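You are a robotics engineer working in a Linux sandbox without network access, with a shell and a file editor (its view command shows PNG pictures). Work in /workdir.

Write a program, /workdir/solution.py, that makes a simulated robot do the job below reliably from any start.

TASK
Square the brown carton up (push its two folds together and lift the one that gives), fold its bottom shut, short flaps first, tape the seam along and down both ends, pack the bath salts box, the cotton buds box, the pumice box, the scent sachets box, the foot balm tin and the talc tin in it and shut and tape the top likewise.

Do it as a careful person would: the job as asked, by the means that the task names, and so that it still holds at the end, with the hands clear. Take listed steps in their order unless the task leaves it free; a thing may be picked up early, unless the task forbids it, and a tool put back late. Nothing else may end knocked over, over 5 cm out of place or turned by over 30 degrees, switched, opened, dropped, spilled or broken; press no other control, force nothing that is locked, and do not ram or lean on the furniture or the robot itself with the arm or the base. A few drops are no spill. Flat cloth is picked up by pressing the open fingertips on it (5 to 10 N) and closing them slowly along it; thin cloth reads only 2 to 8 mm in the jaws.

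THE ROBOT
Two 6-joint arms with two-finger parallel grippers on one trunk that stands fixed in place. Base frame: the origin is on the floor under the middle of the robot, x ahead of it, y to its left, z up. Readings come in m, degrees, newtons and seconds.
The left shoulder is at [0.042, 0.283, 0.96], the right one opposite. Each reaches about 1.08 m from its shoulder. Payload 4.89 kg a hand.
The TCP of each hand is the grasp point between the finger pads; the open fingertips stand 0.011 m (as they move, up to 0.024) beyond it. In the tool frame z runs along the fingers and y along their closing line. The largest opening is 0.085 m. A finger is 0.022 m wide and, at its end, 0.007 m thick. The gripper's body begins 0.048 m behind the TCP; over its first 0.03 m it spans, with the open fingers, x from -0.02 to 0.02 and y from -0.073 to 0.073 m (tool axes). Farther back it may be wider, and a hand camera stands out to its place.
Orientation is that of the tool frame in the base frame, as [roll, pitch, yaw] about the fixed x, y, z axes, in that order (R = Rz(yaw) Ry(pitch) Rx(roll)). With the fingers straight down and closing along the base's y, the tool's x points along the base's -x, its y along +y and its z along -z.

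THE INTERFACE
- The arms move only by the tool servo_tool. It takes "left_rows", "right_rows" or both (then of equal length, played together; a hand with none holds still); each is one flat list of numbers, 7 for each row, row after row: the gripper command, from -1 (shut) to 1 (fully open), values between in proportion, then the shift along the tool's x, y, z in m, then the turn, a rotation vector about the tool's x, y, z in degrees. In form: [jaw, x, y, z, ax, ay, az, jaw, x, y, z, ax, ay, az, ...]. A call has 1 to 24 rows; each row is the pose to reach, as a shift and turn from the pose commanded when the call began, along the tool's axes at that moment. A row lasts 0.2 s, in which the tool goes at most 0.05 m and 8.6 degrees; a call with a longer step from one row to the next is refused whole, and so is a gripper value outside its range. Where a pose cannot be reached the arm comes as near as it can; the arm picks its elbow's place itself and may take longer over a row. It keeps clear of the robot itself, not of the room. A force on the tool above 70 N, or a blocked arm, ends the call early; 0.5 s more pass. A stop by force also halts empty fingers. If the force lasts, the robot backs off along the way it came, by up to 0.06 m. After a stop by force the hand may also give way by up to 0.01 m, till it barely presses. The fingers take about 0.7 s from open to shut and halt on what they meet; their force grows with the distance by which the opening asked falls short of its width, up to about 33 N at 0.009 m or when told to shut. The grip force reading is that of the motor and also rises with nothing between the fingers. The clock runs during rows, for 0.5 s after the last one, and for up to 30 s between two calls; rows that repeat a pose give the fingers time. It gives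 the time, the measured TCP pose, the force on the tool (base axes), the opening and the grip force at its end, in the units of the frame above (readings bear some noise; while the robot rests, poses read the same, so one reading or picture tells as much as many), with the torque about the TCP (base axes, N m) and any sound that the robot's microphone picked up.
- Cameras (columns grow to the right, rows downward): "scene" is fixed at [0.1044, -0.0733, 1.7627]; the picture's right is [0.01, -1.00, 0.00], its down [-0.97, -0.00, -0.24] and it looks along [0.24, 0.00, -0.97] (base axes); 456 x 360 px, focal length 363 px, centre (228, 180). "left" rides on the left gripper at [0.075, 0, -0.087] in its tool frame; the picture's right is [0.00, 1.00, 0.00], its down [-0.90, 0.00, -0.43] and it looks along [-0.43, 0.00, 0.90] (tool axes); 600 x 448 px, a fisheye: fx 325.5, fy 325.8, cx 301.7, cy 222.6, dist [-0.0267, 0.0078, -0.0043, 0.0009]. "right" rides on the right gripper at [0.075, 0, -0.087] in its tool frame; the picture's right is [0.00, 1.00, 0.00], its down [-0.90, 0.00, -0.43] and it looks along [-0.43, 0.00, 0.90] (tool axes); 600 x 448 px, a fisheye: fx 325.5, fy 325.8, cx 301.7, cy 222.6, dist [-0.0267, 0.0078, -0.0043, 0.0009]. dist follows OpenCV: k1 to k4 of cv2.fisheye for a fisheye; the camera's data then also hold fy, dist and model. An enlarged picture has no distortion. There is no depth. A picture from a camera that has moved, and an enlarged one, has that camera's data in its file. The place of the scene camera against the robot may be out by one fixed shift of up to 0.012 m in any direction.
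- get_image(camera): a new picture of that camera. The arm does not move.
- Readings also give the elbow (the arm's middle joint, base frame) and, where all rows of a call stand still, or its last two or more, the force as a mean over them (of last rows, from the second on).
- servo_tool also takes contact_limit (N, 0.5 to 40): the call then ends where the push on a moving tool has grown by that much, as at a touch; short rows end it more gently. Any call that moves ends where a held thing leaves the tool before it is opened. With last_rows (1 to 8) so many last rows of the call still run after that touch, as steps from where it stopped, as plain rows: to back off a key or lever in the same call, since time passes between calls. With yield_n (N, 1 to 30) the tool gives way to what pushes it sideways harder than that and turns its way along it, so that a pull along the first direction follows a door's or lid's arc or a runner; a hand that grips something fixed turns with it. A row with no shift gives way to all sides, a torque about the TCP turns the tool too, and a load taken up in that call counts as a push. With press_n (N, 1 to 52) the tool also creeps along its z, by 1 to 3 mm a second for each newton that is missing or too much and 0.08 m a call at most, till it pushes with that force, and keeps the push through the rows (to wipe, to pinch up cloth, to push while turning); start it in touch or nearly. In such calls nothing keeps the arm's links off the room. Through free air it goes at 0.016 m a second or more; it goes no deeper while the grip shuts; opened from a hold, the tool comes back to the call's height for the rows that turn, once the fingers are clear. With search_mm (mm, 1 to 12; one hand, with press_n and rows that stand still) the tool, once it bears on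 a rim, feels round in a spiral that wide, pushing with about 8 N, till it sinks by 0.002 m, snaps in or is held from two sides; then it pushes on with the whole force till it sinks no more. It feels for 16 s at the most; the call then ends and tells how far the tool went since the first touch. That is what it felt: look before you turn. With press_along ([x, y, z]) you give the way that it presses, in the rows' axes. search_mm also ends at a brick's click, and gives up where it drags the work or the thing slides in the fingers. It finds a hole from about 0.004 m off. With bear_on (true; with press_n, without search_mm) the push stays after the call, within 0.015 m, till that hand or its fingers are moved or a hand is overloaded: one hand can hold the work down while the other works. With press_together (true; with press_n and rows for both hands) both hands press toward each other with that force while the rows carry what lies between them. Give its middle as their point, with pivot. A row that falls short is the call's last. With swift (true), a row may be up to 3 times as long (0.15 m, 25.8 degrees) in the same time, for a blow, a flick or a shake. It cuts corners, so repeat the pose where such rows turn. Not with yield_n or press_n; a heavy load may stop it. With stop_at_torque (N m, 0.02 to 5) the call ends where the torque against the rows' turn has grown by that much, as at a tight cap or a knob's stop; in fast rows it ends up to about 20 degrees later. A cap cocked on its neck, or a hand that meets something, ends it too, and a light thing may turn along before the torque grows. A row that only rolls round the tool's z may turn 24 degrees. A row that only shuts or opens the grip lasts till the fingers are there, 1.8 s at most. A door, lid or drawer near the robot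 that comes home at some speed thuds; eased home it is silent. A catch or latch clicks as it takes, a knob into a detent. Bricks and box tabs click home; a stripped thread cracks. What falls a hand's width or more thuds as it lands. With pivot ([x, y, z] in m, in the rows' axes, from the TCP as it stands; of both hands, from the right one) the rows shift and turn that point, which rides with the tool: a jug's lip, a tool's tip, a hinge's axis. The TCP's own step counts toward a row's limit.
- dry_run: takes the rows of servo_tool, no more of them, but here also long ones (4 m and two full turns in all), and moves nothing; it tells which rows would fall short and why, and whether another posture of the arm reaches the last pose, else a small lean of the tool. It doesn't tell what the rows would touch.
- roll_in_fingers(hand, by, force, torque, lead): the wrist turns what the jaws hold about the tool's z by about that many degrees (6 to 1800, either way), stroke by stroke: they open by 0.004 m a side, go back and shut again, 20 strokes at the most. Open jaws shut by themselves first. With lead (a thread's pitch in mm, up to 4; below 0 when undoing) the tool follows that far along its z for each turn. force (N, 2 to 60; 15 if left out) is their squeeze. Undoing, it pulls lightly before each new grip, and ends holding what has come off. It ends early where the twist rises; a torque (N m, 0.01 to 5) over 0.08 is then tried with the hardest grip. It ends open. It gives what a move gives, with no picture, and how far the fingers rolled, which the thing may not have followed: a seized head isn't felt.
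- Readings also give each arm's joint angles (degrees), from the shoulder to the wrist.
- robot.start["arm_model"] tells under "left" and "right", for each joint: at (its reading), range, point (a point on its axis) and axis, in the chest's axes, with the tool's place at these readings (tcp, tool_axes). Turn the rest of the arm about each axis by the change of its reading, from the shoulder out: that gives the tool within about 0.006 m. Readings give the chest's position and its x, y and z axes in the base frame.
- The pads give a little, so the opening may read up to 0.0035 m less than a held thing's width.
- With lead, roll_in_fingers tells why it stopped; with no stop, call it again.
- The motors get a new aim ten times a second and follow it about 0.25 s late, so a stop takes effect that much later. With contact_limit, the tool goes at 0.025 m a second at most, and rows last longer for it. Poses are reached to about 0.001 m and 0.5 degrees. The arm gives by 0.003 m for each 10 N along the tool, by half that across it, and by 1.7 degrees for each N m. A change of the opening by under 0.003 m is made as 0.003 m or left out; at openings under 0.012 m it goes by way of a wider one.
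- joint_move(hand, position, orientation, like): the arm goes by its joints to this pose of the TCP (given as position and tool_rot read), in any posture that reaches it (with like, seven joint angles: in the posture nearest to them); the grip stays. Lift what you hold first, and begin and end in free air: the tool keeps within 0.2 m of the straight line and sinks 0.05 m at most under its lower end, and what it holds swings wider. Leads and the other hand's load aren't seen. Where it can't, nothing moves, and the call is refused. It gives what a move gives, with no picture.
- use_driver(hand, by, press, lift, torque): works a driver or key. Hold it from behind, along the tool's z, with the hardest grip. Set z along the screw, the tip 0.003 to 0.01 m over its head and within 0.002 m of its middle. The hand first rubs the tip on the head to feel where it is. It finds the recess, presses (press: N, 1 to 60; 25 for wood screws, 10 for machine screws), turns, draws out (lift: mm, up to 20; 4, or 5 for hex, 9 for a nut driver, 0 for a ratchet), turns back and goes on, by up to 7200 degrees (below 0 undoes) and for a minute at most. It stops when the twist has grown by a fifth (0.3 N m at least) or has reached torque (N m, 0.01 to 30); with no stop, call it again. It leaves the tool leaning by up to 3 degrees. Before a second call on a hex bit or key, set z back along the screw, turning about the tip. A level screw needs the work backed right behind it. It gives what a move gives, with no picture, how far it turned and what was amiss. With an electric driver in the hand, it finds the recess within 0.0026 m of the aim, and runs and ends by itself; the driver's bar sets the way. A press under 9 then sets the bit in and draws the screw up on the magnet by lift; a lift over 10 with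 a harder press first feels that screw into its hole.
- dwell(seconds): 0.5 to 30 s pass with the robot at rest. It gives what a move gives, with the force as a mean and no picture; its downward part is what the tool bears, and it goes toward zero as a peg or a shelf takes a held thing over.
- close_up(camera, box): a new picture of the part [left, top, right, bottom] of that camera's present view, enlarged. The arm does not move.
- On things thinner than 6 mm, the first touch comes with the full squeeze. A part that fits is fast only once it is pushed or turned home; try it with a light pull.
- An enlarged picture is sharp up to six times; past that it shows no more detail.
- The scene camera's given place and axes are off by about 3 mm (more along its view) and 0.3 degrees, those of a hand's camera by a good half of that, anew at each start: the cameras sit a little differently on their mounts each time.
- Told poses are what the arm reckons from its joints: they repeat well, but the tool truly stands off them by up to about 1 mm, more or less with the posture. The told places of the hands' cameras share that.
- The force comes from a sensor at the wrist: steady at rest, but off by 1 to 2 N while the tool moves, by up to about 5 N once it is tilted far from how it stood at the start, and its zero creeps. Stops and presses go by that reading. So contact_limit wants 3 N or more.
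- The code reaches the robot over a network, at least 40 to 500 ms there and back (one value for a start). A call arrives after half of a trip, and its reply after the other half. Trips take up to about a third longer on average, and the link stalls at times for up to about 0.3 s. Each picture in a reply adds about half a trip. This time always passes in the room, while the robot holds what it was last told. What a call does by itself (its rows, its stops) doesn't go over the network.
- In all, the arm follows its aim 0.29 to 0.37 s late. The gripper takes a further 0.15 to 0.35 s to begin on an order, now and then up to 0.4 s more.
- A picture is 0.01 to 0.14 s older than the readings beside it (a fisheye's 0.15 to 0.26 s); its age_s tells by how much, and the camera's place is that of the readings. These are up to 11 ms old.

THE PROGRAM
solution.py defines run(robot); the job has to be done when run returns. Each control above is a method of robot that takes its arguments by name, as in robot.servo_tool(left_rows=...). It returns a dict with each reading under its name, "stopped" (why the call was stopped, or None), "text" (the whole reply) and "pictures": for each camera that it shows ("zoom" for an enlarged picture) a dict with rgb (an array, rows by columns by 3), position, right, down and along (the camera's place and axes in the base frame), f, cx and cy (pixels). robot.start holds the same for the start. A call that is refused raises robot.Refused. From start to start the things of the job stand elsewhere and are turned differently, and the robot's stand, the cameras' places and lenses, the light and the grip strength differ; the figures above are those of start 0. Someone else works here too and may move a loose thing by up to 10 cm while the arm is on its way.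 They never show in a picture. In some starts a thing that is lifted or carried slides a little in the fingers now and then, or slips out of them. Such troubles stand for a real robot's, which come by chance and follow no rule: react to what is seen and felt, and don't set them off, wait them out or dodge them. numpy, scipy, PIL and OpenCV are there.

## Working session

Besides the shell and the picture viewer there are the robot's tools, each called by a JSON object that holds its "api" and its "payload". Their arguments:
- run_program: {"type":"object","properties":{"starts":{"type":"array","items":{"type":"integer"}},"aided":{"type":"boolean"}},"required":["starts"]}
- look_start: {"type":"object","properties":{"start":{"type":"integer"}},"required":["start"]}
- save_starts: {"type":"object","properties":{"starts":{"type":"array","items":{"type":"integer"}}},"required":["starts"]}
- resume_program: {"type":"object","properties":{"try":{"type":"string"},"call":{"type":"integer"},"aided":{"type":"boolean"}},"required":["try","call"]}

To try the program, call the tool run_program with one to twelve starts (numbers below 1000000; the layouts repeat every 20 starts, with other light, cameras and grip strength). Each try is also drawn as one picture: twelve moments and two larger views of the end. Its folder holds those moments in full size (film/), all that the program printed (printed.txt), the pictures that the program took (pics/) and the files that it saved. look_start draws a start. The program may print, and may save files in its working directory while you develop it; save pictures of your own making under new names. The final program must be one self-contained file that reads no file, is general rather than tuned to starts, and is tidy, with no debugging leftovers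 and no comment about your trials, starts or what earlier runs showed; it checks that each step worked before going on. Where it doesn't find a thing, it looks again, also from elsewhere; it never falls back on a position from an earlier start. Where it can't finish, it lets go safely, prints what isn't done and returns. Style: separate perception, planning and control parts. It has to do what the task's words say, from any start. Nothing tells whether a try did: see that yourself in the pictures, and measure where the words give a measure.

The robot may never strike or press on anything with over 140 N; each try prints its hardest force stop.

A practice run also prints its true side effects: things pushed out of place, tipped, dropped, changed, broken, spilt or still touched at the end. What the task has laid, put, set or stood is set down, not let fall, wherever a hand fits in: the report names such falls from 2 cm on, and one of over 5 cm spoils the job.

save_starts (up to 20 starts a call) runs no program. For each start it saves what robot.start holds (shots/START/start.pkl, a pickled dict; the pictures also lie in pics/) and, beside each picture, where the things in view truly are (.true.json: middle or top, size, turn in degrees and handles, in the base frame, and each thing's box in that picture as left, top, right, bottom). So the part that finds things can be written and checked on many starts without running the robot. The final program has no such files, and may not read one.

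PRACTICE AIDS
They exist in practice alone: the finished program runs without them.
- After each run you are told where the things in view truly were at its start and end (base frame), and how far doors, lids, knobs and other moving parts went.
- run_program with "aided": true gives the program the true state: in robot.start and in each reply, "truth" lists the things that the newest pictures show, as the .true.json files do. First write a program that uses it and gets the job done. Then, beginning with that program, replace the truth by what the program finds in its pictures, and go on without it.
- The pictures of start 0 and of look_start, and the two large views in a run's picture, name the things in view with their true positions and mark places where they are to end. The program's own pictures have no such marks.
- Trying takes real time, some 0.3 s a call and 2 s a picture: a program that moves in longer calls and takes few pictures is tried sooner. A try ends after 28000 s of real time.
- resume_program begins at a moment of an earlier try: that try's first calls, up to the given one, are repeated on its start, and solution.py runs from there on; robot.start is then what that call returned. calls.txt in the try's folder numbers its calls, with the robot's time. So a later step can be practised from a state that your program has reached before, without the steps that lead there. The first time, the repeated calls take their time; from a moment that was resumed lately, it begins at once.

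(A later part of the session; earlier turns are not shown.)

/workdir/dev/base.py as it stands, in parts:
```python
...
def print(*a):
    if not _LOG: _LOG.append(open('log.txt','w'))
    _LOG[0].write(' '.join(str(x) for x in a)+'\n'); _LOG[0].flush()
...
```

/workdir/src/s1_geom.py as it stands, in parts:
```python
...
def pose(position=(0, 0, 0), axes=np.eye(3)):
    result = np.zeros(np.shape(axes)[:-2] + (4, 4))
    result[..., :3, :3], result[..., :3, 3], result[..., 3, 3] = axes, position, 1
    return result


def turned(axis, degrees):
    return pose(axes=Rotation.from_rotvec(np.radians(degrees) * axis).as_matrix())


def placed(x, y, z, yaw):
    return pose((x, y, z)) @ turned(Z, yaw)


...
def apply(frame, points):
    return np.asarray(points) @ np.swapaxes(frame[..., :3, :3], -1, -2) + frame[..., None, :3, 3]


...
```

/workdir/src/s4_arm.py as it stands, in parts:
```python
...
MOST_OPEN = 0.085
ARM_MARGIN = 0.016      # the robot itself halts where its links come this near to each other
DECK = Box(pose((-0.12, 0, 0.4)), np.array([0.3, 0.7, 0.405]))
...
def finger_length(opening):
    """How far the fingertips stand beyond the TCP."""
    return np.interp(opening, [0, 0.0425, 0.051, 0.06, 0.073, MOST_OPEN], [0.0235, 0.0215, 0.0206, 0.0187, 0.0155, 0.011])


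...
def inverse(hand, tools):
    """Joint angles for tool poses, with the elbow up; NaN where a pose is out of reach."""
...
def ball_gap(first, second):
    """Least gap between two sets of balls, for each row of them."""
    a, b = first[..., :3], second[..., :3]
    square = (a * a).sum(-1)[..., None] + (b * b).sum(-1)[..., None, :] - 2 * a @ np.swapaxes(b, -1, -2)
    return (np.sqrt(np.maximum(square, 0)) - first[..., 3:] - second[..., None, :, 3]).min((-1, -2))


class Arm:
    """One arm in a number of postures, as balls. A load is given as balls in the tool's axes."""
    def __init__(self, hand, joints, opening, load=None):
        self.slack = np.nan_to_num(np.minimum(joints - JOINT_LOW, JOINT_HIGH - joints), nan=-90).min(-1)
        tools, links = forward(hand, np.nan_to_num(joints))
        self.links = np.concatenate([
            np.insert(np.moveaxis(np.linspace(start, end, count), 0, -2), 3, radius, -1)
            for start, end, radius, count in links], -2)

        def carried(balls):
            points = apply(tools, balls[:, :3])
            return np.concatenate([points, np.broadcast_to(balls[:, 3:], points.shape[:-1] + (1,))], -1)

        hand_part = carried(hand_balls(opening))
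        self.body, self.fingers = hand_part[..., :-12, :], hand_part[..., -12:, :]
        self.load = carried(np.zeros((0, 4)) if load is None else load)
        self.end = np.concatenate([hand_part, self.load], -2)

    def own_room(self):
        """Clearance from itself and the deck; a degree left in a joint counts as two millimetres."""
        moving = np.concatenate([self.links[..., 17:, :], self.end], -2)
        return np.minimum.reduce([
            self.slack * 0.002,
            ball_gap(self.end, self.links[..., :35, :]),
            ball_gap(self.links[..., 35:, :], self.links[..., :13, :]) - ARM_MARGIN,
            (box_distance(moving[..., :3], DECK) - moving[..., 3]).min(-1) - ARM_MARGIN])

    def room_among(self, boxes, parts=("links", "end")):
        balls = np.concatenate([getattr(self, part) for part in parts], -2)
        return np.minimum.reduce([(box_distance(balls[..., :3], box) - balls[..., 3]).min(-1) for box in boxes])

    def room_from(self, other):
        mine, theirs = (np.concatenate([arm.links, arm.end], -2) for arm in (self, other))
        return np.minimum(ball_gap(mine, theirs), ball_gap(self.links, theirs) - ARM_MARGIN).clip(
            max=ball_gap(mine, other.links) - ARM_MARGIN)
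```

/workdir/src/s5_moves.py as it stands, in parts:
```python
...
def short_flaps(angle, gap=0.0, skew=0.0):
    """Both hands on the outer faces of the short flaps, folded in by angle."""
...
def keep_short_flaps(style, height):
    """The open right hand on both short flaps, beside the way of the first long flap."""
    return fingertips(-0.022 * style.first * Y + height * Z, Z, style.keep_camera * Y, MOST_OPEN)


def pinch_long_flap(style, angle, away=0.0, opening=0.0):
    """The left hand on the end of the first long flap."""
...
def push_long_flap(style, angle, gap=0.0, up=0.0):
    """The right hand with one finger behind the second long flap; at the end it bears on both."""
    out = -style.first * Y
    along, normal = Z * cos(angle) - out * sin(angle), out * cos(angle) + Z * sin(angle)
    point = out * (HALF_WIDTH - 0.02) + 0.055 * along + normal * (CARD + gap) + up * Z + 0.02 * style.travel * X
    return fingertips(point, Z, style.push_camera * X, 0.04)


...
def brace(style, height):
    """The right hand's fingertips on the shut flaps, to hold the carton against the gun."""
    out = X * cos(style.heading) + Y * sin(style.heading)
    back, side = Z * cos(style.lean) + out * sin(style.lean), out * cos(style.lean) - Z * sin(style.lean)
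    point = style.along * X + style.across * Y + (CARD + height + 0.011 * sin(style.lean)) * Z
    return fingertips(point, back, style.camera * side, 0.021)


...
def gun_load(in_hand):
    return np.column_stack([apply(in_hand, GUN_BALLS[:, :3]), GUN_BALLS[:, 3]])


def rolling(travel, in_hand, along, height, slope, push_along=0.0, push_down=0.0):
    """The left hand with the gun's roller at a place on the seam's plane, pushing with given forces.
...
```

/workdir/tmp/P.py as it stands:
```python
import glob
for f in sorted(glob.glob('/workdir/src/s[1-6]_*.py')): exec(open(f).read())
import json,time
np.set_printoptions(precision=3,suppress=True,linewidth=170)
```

```bash
cd /workdir && python3 - <<'EOF'
s=open('src/s4_arm.py').read()
a=s.index("    def room_from(self, other):")
s=s[:a]+'''    def room_from(self, other):
        return ball_gap(*(np.concatenate([arm.links, arm.end], -2).astype(np.float32) for arm in (self, other)))


'''
s=s.replace("3, radius, -1)","3, radius + LINK_MARGIN, -1)").replace("ARM_MARGIN = 0.016      # the robot itself halts where its links come this near to each other","LINK_MARGIN = 0.008     # the robot halts by itself before its links meet").replace(" - ARM_MARGIN","")
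s=s.replace("ball_gap(self.end, self.links[..., :35, :]),","ball_gap(self.end, self.links[..., :35, :]) + LINK_MARGIN,")
open('src/s4_arm.py','w').write(s)
EOF
cat > tmp/explore.py <<'EOF'
exec(open('tmp/P.py').read())
import sys
def room(frames,left,right,boxes,load=None,chain=True):
    """left,right: lists of keys (or None) played together"""
    out=np.full(len(frames),0.2); prev={}
    for l,r in zip(left,right):
        arms=[]
        for h,k in zip(HANDS,(l,r)):
            if k is None: continue
            q=inverse(h,frames@k.tool); a=Arm(h,q,k.opening,load if h=='left' else None); arms.append(a)
            out=np.minimum(out,np.minimum(a.own_room(),a.room_among(boxes)))
            if h in prev: out[np.abs(q-prev[h]).max(-1)>150]=-1
            prev[h]=q
        if len(arms)==2: out=np.minimum(out,arms[0].room_from(arms[1]))
    return out
def leaf(B):
    return [Box(B@pose((0.2425,-0.155,0.8725))@turned(Y,27)@pose((0.04,0,0)),np.array([0.04,0.3,0.149])),Box(B@pose((0.38,-0.155,0.87)),np.array([0.07,0.3,0.135]))]
def explore(bx,by,byaw,top):
    B=placed(bx,by,0,byaw+90); z=BOARD_Z+(ON_BOTTOM if top else ON_FLAPS)+HALF_HEIGHT
    boxes=leaf(B)+[Box(B@pose((0,0.327,0.777)),GUN_HALF)]
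    if not top: boxes.append(Box(B@pose((0,-0.315,0.767)),np.array([0.17,0.115,0.019])))
    cand=[]
    for x,y,yaw in product((-0.08,-0.04,0,0.04,0.08),(-0.12,-0.06,0,0.06,0.12),range(-150,-29,15)):
        f=placed(x,y,z,yaw); c=apply(f,[[sx*0.113,sy*0.078,0] for sx in(1,-1) for sy in (1,-1)])
        if np.abs(c[:,0]).max()<0.165 and c[:,1].max()<0.24 and c[:,1].min()>(-0.18): cand.append((x,y,yaw,B@f))
    F=np.array([c[3] for c in cand]); L=gun_load(GUN_IN_HAND)
    ks=[short_flaps(0,0.02),short_flaps(60),short_flaps(125)]
    A=room(F,[k[0] for k in ks],[k[1] for k in ks],boxes)
    Bv={(f,k):room(F,[pinch_long_flap(s,0,0.06),pinch_long_flap(s,0),pinch_long_flap(s,70),pinch_long_flap(s,70)],[keep_short_flaps(s,h) for h in(0.1,0,0,0.1)],boxes) for f in(1,-1) for k in(1,-1) for s in[Closing(f,k,1,1)]}
    G=lambda t,*a:rolling(t,GUN_IN_HAND,*a); nog=[b for i,b in enumerate(boxes) if i!=2]
    Cv={}
    for f,p,t in product((1,-1),repeat=3):
        s=Closing(f,1,p,t)
        Cv[f,p,t]=np.minimum(room(F,[pinch_long_flap(s,70)]*2+[pinch_long_flap(s,70,0.07)],[push_long_flap(s,0,0.015),push_long_flap(s,70),push_long_flap(s,90)],boxes),
            room(F,[G(t,-WALL_AT-0.02,-LEG,48),G(t,-WALL_AT,0,48),G(t,-0.108,TOP_AT,75),G(t,HAND_OVER,TOP_AT,75)],[push_long_flap(s,90)]*4,nog,L))
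    Dv={}
    for t in (1,-1):
        gk=[G(t,TOP_END,TOP_AT,75),G(t,0.119,TOP_AT,115),G(t,WALL_AT,-0.008,153),G(t,WALL_AT,-LEG,153),G(t,WALL_AT+0.075,0.02,140)]
        solo=room(F,[G(t,HAND_OVER,TOP_AT,75)]+gk,[None]*6,nog,L); ok=solo>0
        for al,ac,hd,ln,cm in [(al,ac,hd,ln,cm) for al in(-0.06,0.0,0.05) for ac in (-0.05,) for hd in(-160,-120,-90,-60) for ln in (30,50,68) for cm in (1,-1)]:
            r=np.full(len(F),-1.)
            if ok.any(): r[ok]=np.minimum(solo[ok],room(F[ok],gk,[brace(Brace(al*t,ac*t,hd+(0 if t>0 else 180),ln,cm),0)]*5,nog,L))
            Dv[t,al,hd,ln,cm]=r
    res=[]
    for i,c in enumerate(cand):
        for t in (1,-1):
            d=max((v[i],k[1:]) for k,v in Dv.items() if k[0]==t)
            bc=max((min(Bv[f,k][i],Cv[f,p,t][i]),(f,k,p)) for f in(1,-1) for k in(1,-1) for p in(1,-1))
            res.append((min(A[i],bc[0],d[0]),min(A[i],.04)+min(bc[0],.04)+min(d[0],.04),c[:3],t,A[i],bc,d))
    res.sort(key=lambda r:(-round(r[0],3),-r[1]))
    fmt=lambda r:'  %s t%d min %.0f | A %.0f BC %.0f %s D %.0f %s'%(r[2],r[3],r[0]*1e3,r[4]*1e3,r[5][0]*1e3,r[5][1],r[6][0]*1e3,r[6][1])
    print('board',bx,by,byaw,'top' if top else 'bottom',len(cand),'ok>8mm:',sum(r[0]>0.008 for r in res))
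    for r in res[:3]: print(fmt(r))
    for r in [r for r in res if r[2][2]==-90][:1]: print(fmt(r),'(-90)')
    sys.stdout.flush()
if __name__=='__main__':
    for b in eval(sys.argv[1]):
        for top in (0,1): explore(*b,top)
EOF
(time python3 tmp/explore.py "[(0.405,0.095,-90),(0.455,0.195,-90),(0.555,0.195,-90)]" > tmp/o1.txt) 2>&1 | grep real & python3 tmp/explore.py "[(0.444,0.04,-90),(0.672,0.099,-135),(0.815,0.1,-135)]" > tmp/o2.txt; wait; cat tmp/o1.txt tmp/o2.txt
```

```text
real	0m6.002s
board 0.405 0.095 -90 bottom 52 ok>8mm: 1
  (-0.04, 0.12, -90) t1 min 9 | A 33 BC 9 (-1, 1, 1) D 19 (0.05, -60, 68, 1)
  (-0.04, 0.06, -105) t1 min -2 | A 47 BC 21 (-1, 1, 1) D -2 (0.05, -60, 68, 1)
  (-0.08, 0.06, -90) t1 min -16 | A 25 BC -16 (-1, 1, 1) D 20 (0.05, -60, 68, 1)
  (-0.04, 0.12, -90) t1 min 9 | A 33 BC 9 (-1, 1, 1) D 19 (0.05, -60, 68, 1) (-90)
board 0.405 0.095 -90 top 52 ok>8mm: 1
  (-0.04, 0.06, -105) t1 min 15 | A 35 BC 15 (-1, 1, 1) D 20 (0.05, -60, 68, -1)
  (-0.04, 0.06, -120) t1 min -29 | A 49 BC -29 (-1, 1, 1) D 1 (0.05, -60, 68, 1)
  (-0.08, 0.12, -90) t1 min -51 | A 9 BC -51 (-1, 1, 1) D 15 (0.05, -60, 50, 1)
  (-0.08, 0.12, -90) t1 min -51 | A 9 BC -51 (-1, 1, 1) D 15 (0.05, -60, 50, 1) (-90)
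board 0.455 0.195 -90 bottom 52 ok>8mm: 2
  (-0.08, 0, -90) t1 min 17 | A 35 BC 17 (-1, 1, 1) D 20 (0.05, -60, 68, 1)
  (-0.08, 0.06, -90) t1 min 10 | A 36 BC 10 (-1, 1, 1) D 20 (0.05, -60, 68, 1)
  (-0.04, 0.06, -90) t1 min 7 | A 45 BC 18 (-1, 1, 1) D 7 (0.05, -60, 68, 1)
  (-0.08, 0, -90) t1 min 17 | A 35 BC 17 (-1, 1, 1) D 20 (0.05, -60, 68, 1) (-90)
board 0.455 0.195 -90 top 52 ok>8mm: 1
  (-0.08, 0.06, -90) t1 min 10 | A 22 BC 10 (-1, 1, 1) D 14 (0.0, -60, 68, 1)
  (-0.08, 0.12, -90) t1 min 5 | A 25 BC 5 (-1, 1, 1) D 11 (0.05, -60, 68, 1)
  (-0.04, 0, -105) t1 min 2 | A 47 BC 2 (-1, 1, 1) D 15 (0.05, -60, 68, 1)
  (-0.08, 0.06, -90) t1 min 10 | A 22 BC 10 (-1, 1, 1) D 14 (0.0, -60, 68, 1) (-90)
board 0.555 0.195 -90 bottom 52 ok>8mm: 0
  (-0.08, 0.12, -90) t1 min -42 | A 63 BC 3 (-1, 1, 1) D -42 (-0.06, -90, 68, 1)
  (-0.08, -0.06, -90) t1 min -1000 | A 63 BC 35 (-1, 1, 1) D -1000 (0.05, -60, 68, 1)
  (-0.04, 0, -75) t1 min -1000 | A 58 BC 35 (-1, 1, 1) D -1000 (0.05, -60, 68, 1)
  (-0.08, 0.12, -90) t1 min -42 | A 63 BC 3 (-1, 1, 1) D -42 (-0.06, -90, 68, 1) (-90)
board 0.555 0.195 -90 top 52 ok>8mm: 0
  (-0.08, 0.12, -90) t1 min 6 | A 52 BC 19 (-1, 1, 1) D 6 (0.05, -60, 68, 1)
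  (-0.08, -0.06, -90) t1 min -1000 | A 54 BC 35 (-1, 1, 1) D -1000 (0.05, -60, 68, 1)
  (-0.08, 0, -90) t1 min -1000 | A 51 BC 35 (-1, 1, 1) D -1000 (0.05, -60, 68, 1)
  (-0.08, 0.12, -90) t1 min 6 | A 52 BC 19 (-1, 1, 1) D 6 (0.05, -60, 68, 1) (-90)
board 0.444 0.04 -90 bottom 52 ok>8mm: 0
  (0, 0, -90) t1 min -1000 | A 64 BC 35 (-1, 1, 1) D -1000 (0.05, -60, 68, 1)
  (0, 0.06, -90) t1 min -1000 | A 57 BC 35 (-1, 1, 1) D -1000 (0.05, -60, 68, 1)
  (0, 0.12, -90) t1 min -1000 | A 53 BC 35 (-1, 1, 1) D -1000 (0.05, -60, 68, 1)
  (0, 0, -90) t1 min -1000 | A 64 BC 35 (-1, 1, 1) D -1000 (0.05, -60, 68, 1) (-90)
board 0.444 0.04 -90 top 52 ok>8mm: 0
  (-0.08, 0.12, -90) t1 min -11 | A 21 BC -11 (-1, 1, 1) D 12 (0.05, -60, 68, 1)
  (0, 0.06, -90) t1 min -1000 | A 48 BC 24 (-1, 1, 1) D -1000 (0.05, -60, 68, 1)
  (0.08, 0.12, -90) t1 min -1000 | A 67 BC 19 (-1, 1, 1) D -1000 (0.05, -60, 68, 1)
  (-0.08, 0.12, -90) t1 min -11 | A 21 BC -11 (-1, 1, 1) D 12 (0.05, -60, 68, 1) (-90)
board 0.672 0.099 -135 bottom 52 ok>8mm: 0
  (0, 0, -30) t-1 min -1000 | A 75 BC -48 (1, 1, 1) D -1000 (0.05, -60, 68, 1)
  (-0.04, 0, -60) t-1 min -1000 | A 91 BC -48 (-1, 1, 1) D -1000 (0.05, -60, 68, 1)
  (0, 0, -45) t-1 min -1000 | A 91 BC -52 (1, 1, 1) D -1000 (0.05, -60, 68, 1)
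  (-0.08, -0.06, -90) t1 min -1000 | A 68 BC -180 (-1, 1, 1) D -1000 (0.05, -60, 68, 1) (-90)
board 0.672 0.099 -135 top 52 ok>8mm: 0
  (-0.04, 0, -60) t-1 min -1000 | A 91 BC -50 (-1, 1, 1) D -1000 (0.05, -60, 68, 1)
  (0, 0, -45) t-1 min -1000 | A 62 BC -52 (1, 1, 1) D -1000 (0.05, -60, 68, 1)
  (0, 0.06, -45) t-1 min -1000 | A 57 BC -53 (1, 1, 1) D -1000 (0.05, -60, 68, 1)
  (-0.08, -0.06, -90) t1 min -1000 | A 68 BC -180 (-1, 1, 1) D -1000 (0.05, -60, 68, 1) (-90)
board 0.815 0.1 -135 bottom 52 ok>8mm: 0
  (-0.04, 0, -60) t1 min -1000 | A 78 BC -180 (-1, 1, 1) D -1000 (0.05, -60, 68, 1)
  (-0.04, 0, -60) t-1 min -1000 | A 78 BC -180 (-1, 1, 1) D -1000 (0.05, -60, 68, 1)
  (-0.04, 0.06, -60) t1 min -1000 | A 49 BC -180 (-1, 1, 1) D -1000 (0.05, -60, 68, 1)
  (-0.08, -0.06, -90) t1 min -1000 | A 31 BC -180 (1, 1, 1) D -1000 (0.05, -60, 68, 1) (-90)
board 0.815 0.1 -135 top 52 ok>8mm: 0
  (-0.08, -0.06, -90) t1 min -1000 | A 54 BC -180 (1, 1, 1) D -1000 (0.05, -60, 68, 1)
  (-0.08, -0.06, -90) t-1 min -1000 | A 54 BC -180 (1, 1, 1) D -1000 (0.05, -60, 68, 1)
  (-0.04, 0, -75) t1 min -1000 | A 47 BC -180 (1, 1, 1) D -1000 (0.05, -60, 68, 1)
  (-0.08, -0.06, -90) t1 min -1000 | A 54 BC -180 (1, 1, 1) D -1000 (0.05, -60, 68, 1) (-90)
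```

```bash
cd /workdir && cat > tmp/ex2.py <<'EOF'
exec(open('tmp/explore.py').read().split("def explore")[0])
def inhand(lam,cam):
    back=Z*cos(lam)-X*sin(lam); z=-back; x=cam*(X*cos(lam)+Z*sin(lam))
    return np.linalg.inv(pose(GUN_GRIP,np.column_stack([x,np.cross(z,x),z])))
BOARDS=[(0.405,0.095,-90),(0.455,0.195,-90),(0.555,0.195,-90),(0.444,0.04,-90),(0.672,0.099,-135),(0.815,0.1,-135)]
def cands(B,z,yaws):
    cand=[]
    for x,y,yaw in product((-0.08,-0.04,0,0.04,0.08),(-0.1,-0.05,0,0.05,0.1,0.15),yaws):
        f=placed(x,y,z,yaw); c=apply(f,[[sx*0.113,sy*0.078,0] for sx in(1,-1) for sy in (1,-1)])
        if np.abs(c[:,0]).max()<0.168 and c[:,1].max()<0.25 and c[:,1].min()>(-0.19): cand.append((x,y,yaw,B@f))
    return cand
if __name__=='__main__':
  for (s0,s1) in ((48,153),(65,138)):
    print('slopes',s0,s1)
    for b in BOARDS:
      B=placed(b[0],b[1],0,b[2]+90); boxes=leaf(B); line=[]
      for lam,cam in ((0,-1),(0,1),(25,-1),(25,1),(45,1),(-20,-1)):
        IH=inhand(lam,cam); L=gun_load(IH); r=[]
        for top in (0,1):
            z=BOARD_Z+(ON_BOTTOM if top else ON_FLAPS)+HALF_HEIGHT; cand=cands(B,z,range(-180,180,15)); F=np.array([c[3] for c in cand]); G=lambda *a:rolling(1,IH,*a)
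            ks=[G(-WALL_AT-0.02,-LEG,s0),G(-0.108,TOP_AT,75),G(0,TOP_AT,75),G(TOP_END,TOP_AT,75),G(0.119,TOP_AT,115),G(WALL_AT,-LEG,s1),G(WALL_AT+0.04,0.04,s1-10)]
            r.append(room(F,ks,[None]*9,boxes,L))
        r=np.minimum(*r); ok=r>0.01; ys=sorted({cand[i][2] for i in np.flatnonzero(ok)})
        if ok.any(): line.append('l%d/%d:%d%s'%(lam,cam,ok.sum(),str(ys).replace(' ','')))
      print(' ',b,' '.join(line))
EOF
time python3 tmp/ex2.py
```

```text
slopes 48 153
  (0.405, 0.095, -90) l0/-1:3[-105,-90] l25/-1:6[-120,-105,-90] l45/1:27[60,75,90]
  (0.455, 0.195, -90) l0/-1:3[-90] l25/-1:14[-120,-105,-90] l45/1:46[45,60,75,90,105]
  (0.555, 0.195, -90) l0/1:1[60] l25/-1:3[-120,-105] l45/1:52[45,60,75,90,105]
  (0.444, 0.04, -90) l45/1:32[45,60,75,90]
  (0.672, 0.099, -135) l0/1:31[90,105,120] l25/1:14[105,120] l45/1:35[75,90,105,120]
  (0.815, 0.1, -135) l0/1:30[90,105,120] l25/1:20[105,120] l45/1:17[90,105,120]
slopes 65 138
  (0.405, 0.095, -90) l0/-1:5[-105,-90] l25/-1:9[-120,-105,-90] l25/1:5[45,60] l45/1:27[45,60,75,90]
  (0.455, 0.195, -90) l0/-1:4[-90] l25/-1:16[-120,-105,-90] l25/1:5[60,75,90] l45/1:43[30,45,60,75,90,105]
  (0.555, 0.195, -90) l0/1:2[60,75] l25/-1:6[-120,-105,-90,30,45] l25/1:31[30,45,60,75,90,105] l45/1:52[30,45,60,75,90,105]
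  (0.444, 0.04, -90) l0/-1:1[-90] l25/-1:4[-120,30,120] l25/1:23[30,45,60,75,90,120] l45/1:34[30,45,60,75,90]
  (0.672, 0.099, -135) l0/1:39[75,90,105,120] l25/-1:12[60,75,90] l25/1:47[60,75,90,105,120] l45/1:48[75,90,105,120]
  (0.815, 0.1, -135) l0/1:39[75,90,105,120] l25/-1:4[90] l25/1:38[90,105,120] l45/1:26[90,105,120]
real	0m10.348s
user	0m9.438s
sys	0m1.080s
```

```bash
cd /workdir && cat > tmp/ex3.py <<'EOF'
exec(open('tmp/ex2.py').read().split("if __name__")[0])
lam=float(sys.argv[2]); IH=inhand(lam,1); L=gun_load(IH); s0,s1=eval(sys.argv[3]); t=-1
def tilt(key,hd,ln):
    p=key.tool[:3,3]+key.tool[:3,2]*finger_length(key.opening)
    return Key(pose(p)@turned(Y*cos(hd)-X*sin(hd),ln)@pose(-p)@key.tool,key.opening)
for b in [BOARDS[i] for i in eval(sys.argv[1])]:
  for top in (0,1):
    B=placed(b[0],b[1],0,b[2]+90); z=BOARD_Z+(ON_BOTTOM if top else ON_FLAPS)+HALF_HEIGHT
    nog=leaf(B)+([] if top else [Box(B@pose((0,-0.315,0.767)),np.array([0.17,0.115,0.019]))]); boxes=nog+[Box(B@pose((0,0.327,0.777)),GUN_HALF)]
    cand=cands(B,z,range(-165,-44,15)); F=np.array([c[3] for c in cand]); G=lambda *a:rolling(t,IH,*a)
    g1=[G(-WALL_AT-0.02,-LEG,s0),G(-WALL_AT,0,s0),G(-0.108,TOP_AT,75),G(HAND_OVER,TOP_AT,75)]
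    g2=[G(TOP_END,TOP_AT,75),G(0.119,TOP_AT,115),G(WALL_AT,-0.008,s1),G(WALL_AT,-LEG,s1),G(WALL_AT+0.05,0.04,s1-10)]
    solo=room(F,g1+g2,[None]*9,nog,L); keep=solo>0.005; cand=[c for c,k in zip(cand,keep) if k]; F=F[keep]; solo=solo[keep]
    if not len(F): print(b,top,'none'); continue
    ks=[short_flaps(0,0.02),short_flaps(60),short_flaps(125)]
    A=room(F,[k[0] for k in ks],[k[1] for k in ks],boxes)
    Bv={(f,k):room(F,[pinch_long_flap(s,0,0.06),pinch_long_flap(s,0),pinch_long_flap(s,70),pinch_long_flap(s,70)],[keep_short_flaps(s,h) for h in(0.1,0,0,0.1)],boxes) for f in(1,-1) for k in(1,-1) for s in[Closing(f,k,1,1)]}
    Cv={}
    for f,p in product((1,-1),repeat=2):
        s=Closing(f,1,p,t); c0=room(F,[pinch_long_flap(s,70)]*2+[pinch_long_flap(s,70,0.07)],[push_long_flap(s,0,0.015),push_long_flap(s,70),push_long_flap(s,90)],boxes)
        for ln in (-40,-20,0,20): Cv[f,p,ln]=np.minimum(c0,room(F,g1,[tilt(push_long_flap(s,90),0,ln)]*4,nog,L))
    Dv={(al,hd,ln,cm):room(F,g2,[brace(Brace(al,0,hd,ln,cm),0)]*5,nog,L) for al in (0.03,0.07) for hd in (-45,0,45,90) for ln in (0,25,50) for cm in (1,-1)}
    res=[]
    for i,c in enumerate(cand):
        d=max((v[i],k) for k,v in Dv.items())
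        bc=max((min(Bv[f,k][i],Cv[f,p,ln][i]),(f,k,p,ln)) for f in(1,-1) for k in(1,-1) for p in(1,-1) for ln in (-40,-20,0,20))
        res.append((min(A[i],bc[0],d[0],solo[i]),min(A[i],.04)+min(bc[0],.04)+min(d[0],.04),c[:3],solo[i],A[i],bc,d))
    res.sort(key=lambda r:(-round(r[0],3),-r[1]))
    fmt=lambda r:'  %s min %.0f | solo %.0f A %.0f BC %.0f %s D %.0f %s'%(r[2],r[0]*1e3,r[3]*1e3,r[4]*1e3,r[5][0]*1e3,r[5][1],r[6][0]*1e3,r[6][1])
    print(b,'top' if top else 'bottom',len(cand),'ok>8mm:',sum(r[0]>0.008 for r in res))
    for r in res[:2]: print(fmt(r))
EOF
python3 tmp/ex3.py "[0,1,2]" 45 "(55,148)" > tmp/o1.txt & python3 tmp/ex3.py "[3,4,5]" 45 "(55,148)" > tmp/o2.txt; wait; cat tmp/o1.txt tmp/o2.txt
```

```text
(0.405, 0.095, -90) bottom 41 ok>8mm: 1
  (0, 0.05, -135) min 10 | solo 41 A 60 BC 10 (-1, 1, 1, -20) D 41 (0.07, 45, 50, 1)
  (0, 0.1, -135) min 2 | solo 39 A 50 BC 2 (-1, 1, 1, -20) D 39 (0.07, 45, 50, 1)
(0.405, 0.095, -90) top 32 ok>8mm: 1
  (-0.04, 0.1, -120) min 11 | solo 15 A 47 BC 11 (-1, 1, 1, -20) D 15 (0.07, 90, 50, 1)
  (-0.04, 0.05, -120) min 8 | solo 23 A 49 BC 8 (-1, 1, 1, -20) D 23 (0.07, 45, 50, 1)
(0.455, 0.195, -90) bottom 52 ok>8mm: 0
  (-0.04, 0.1, -120) min -22 | solo 34 A 45 BC -22 (-1, 1, 1, 0) D 34 (0.07, 45, 50, 1)
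  (0, 0.05, -135) min -24 | solo 29 A 42 BC -24 (-1, 1, 1, 0) D 45 (0.07, 45, 50, 1)
(0.455, 0.195, -90) top 48 ok>8mm: 0
  (-0.04, 0, -120) min -2 | solo 22 A 61 BC -2 (-1, 1, 1, -20) D 22 (0.07, 45, 50, 1)
  (-0.04, -0.05, -120) min -10 | solo 30 A 57 BC -10 (-1, 1, 1, -20) D 30 (0.07, 45, 50, 1)
(0.555, 0.195, -90) bottom 60 ok>8mm: 0
  (-0.04, 0.1, -120) min -30 | solo 41 A 54 BC -30 (-1, 1, 1, 0) D 41 (0.07, 45, 50, 1)
  (-0.04, 0.05, -120) min -33 | solo 36 A 63 BC -33 (-1, 1, 1, 0) D 36 (0.07, 45, 50, 1)
(0.555, 0.195, -90) top 54 ok>8mm: 0
  (-0.04, 0.1, -120) min -30 | solo 32 A 54 BC -30 (-1, 1, 1, 0) D 35 (0.07, 45, 50, 1)
  (-0.04, -0.05, -105) min -30 | solo 22 A 80 BC -30 (-1, 1, 1, -20) D 22 (0.07, 45, 50, 1)
(0.444, 0.04, -90) bottom 43 ok>8mm: 2
  (0, 0.1, -135) min 15 | solo 38 A 62 BC 15 (-1, 1, 1, -20) D 38 (0.07, 45, 50, 1)
  (0, 0.05, -135) min 10 | solo 32 A 62 BC 10 (-1, 1, 1, -20) D 32 (0.07, 45, 50, 1)
(0.444, 0.04, -90) top 34 ok>8mm: 1
  (0, 0.1, -135) min 15 | solo 35 A 62 BC 15 (-1, 1, 1, -20) D 35 (0.07, 45, 50, 1)
  (0, 0.05, -135) min -0 | solo 32 A 49 BC -0 (-1, 1, 1, -20) D 32 (0.07, 45, 50, 1)
(0.672, 0.099, -135) bottom 45 ok>8mm: 0
  (-0.04, -0.05, -60) min -52 | solo 22 A 91 BC -52 (-1, 1, 1, 0) D 22 (0.07, 45, 50, 1)
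  (0.04, -0.05, -60) min -56 | solo 29 A 91 BC -56 (1, 1, 1, 0) D 29 (0.07, 45, 50, 1)
(0.672, 0.099, -135) top 45 ok>8mm: 0
  (-0.04, 0, -60) min -50 | solo 21 A 91 BC -50 (-1, 1, 1, 0) D 21 (0.07, 45, 50, 1)
  (-0.04, -0.05, -60) min -52 | solo 22 A 91 BC -52 (-1, 1, 1, 0) D 22 (0.07, 45, 50, 1)
(0.815, 0.1, -135) bottom 21 ok>8mm: 0
  (0.04, -0.05, -60) min -180 | solo 34 A 59 BC -180 (1, 1, 1, 20) D 34 (0.07, 45, 50, 1)
  (0, -0.05, -60) min -180 | solo 30 A 80 BC -180 (1, 1, 1, 20) D 30 (0.07, 45, 50, 1)
(0.815, 0.1, -135) top 24 ok>8mm: 0
  (0, -0.05, -60) min -68 | solo 30 A 91 BC -68 (1, 1, 1, 20) D 30 (0.07, 0, 50, 1)
  (0.04, -0.05, -60) min -180 | solo 7 A 69 BC -180 (1, 1, 1, 20) D 34 (0.07, -45, 50, 1)
```

```bash
cd /workdir && ls -la . src dev tmp | head -150
```

```text
.:
total 76
drwxr-xr-x 10 agent agent  4096 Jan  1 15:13 .
drwxr-xr-x 22 root  root   4096 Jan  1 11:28 ..
drwxr-xr-x  2 agent agent  4096 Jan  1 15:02 __pycache__
drwxr-xr-x  2 agent agent  4096 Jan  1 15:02 dev
-rwxr-xr-x  1 agent agent    35 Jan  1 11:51 last.sh
-rwxr-xr-x  1 agent agent   234 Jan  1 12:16 lg.sh
-rwxr-xr-x  1 agent agent    82 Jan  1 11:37 mk.sh
drwxr-xr-x  2 agent agent  4096 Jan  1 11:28 pics
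drwxr-xr-x 35 agent agent  4096 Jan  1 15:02 runs
drwxr-xr-x 22 agent agent  4096 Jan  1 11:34 shots
-rw-r--r--  1 agent agent 11212 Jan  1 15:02 solution.py
drwxr-xr-x  2 agent agent  4096 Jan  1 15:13 src
drwxr-xr-x  3 agent agent  4096 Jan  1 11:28 start0
drwxr-xr-x  2 agent agent  4096 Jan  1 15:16 tmp
-rw-r--r--  1 agent agent   813 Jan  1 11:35 tools_montage.py

dev:
total 108
drwxr-xr-x  2 agent agent 4096 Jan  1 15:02 .
drwxr-xr-x 10 agent agent 4096 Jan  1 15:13 ..
-rw-r--r--  1 agent agent 5125 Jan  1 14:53 base.py
-rw-r--r--  1 agent agent  756 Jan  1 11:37 e1.py
-rw-r--r--  1 agent agent 1609 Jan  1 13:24 e10.py
-rw-r--r--  1 agent agent 1631 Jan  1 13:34 e11.py
-rw-r--r--  1 agent agent 1838 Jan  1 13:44 e12.py
-rw-r--r--  1 agent agent 2569 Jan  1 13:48 e13.py
-rw-r--r--  1 agent agent 2337 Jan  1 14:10 e14.py
-rw-r--r--  1 agent agent 1352 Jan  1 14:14 e15.py
-rw-r--r--  1 agent agent 3566 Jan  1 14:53 e16.py
-rw-r--r--  1 agent agent 1228 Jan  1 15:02 e17.py
-rw-r--r--  1 agent agent 1454 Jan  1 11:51 e2.py
-rw-r--r--  1 agent agent 1634 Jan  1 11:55 e3.py
-rw-r--r--  1 agent agent 1075 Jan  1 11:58 e4.py
-rw-r--r--  1 agent agent 1748 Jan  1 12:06 e5.py
-rw-r--r--  1 agent agent  812 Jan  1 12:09 e6.py
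-rw-r--r--  1 agent agent  302 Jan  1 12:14 e7.py
-rw-r--r--  1 agent agent 1067 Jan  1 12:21 e8.py
-rw-r--r--  1 agent agent 2964 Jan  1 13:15 e9.py
-rw-r--r--  1 agent agent  697 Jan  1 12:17 fl.py
-rw-r--r--  1 agent agent  697 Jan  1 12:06 gun.py
-rw-r--r--  1 agent agent 3034 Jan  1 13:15 kin.py
-rw-r--r--  1 agent agent 3578 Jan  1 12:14 sq.py
-rw-r--r--  1 agent agent  431 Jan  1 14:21 tp.py
-rw-r--r--  1 agent agent 2231 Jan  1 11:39 vis.py

src:
total 32
drwxr-xr-x  2 agent agent 4096 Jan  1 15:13 .
drwxr-xr-x 10 agent agent 4096 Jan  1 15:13 ..
-rw-r--r--  1 agent agent 2339 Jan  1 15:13 s1_geom.py
-rw-r--r--  1 agent agent 2020 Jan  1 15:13 s2_things.py
-rw-r--r--  1 agent agent 7090 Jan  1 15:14 s4_arm.py
-rw-r--r--  1 agent agent 7096 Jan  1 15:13 s5_moves.py

tmp:
total 3688
drwxr-xr-x  2 agent agent    4096 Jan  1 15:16 .
drwxr-xr-x 10 agent agent    4096 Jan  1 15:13 ..
-rw-r--r--  1 agent agent     167 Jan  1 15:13 P.py
-rw-r--r--  1 agent agent     391 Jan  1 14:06 a.py
-rw-r--r--  1 agent agent    1602 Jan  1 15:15 ex2.py
-rw-r--r--  1 agent agent    2598 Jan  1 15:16 ex3.py
-rw-r--r--  1 agent agent    3799 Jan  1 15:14 explore.py
-rw-r--r--  1 agent agent   69102 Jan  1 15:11 layouts.json
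-rw-r--r--  1 agent agent     190 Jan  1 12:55 lib.py
-rw-r--r--  1 agent agent 2962278 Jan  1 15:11 m.png
-rw-r--r--  1 agent agent  696083 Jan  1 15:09 m2.png
-rw-r--r--  1 agent agent    1281 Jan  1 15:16 o1.txt
-rw-r--r--  1 agent agent    1268 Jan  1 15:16 o2.txt
-rw-r--r--  1 agent agent     630 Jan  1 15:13 t.py
```

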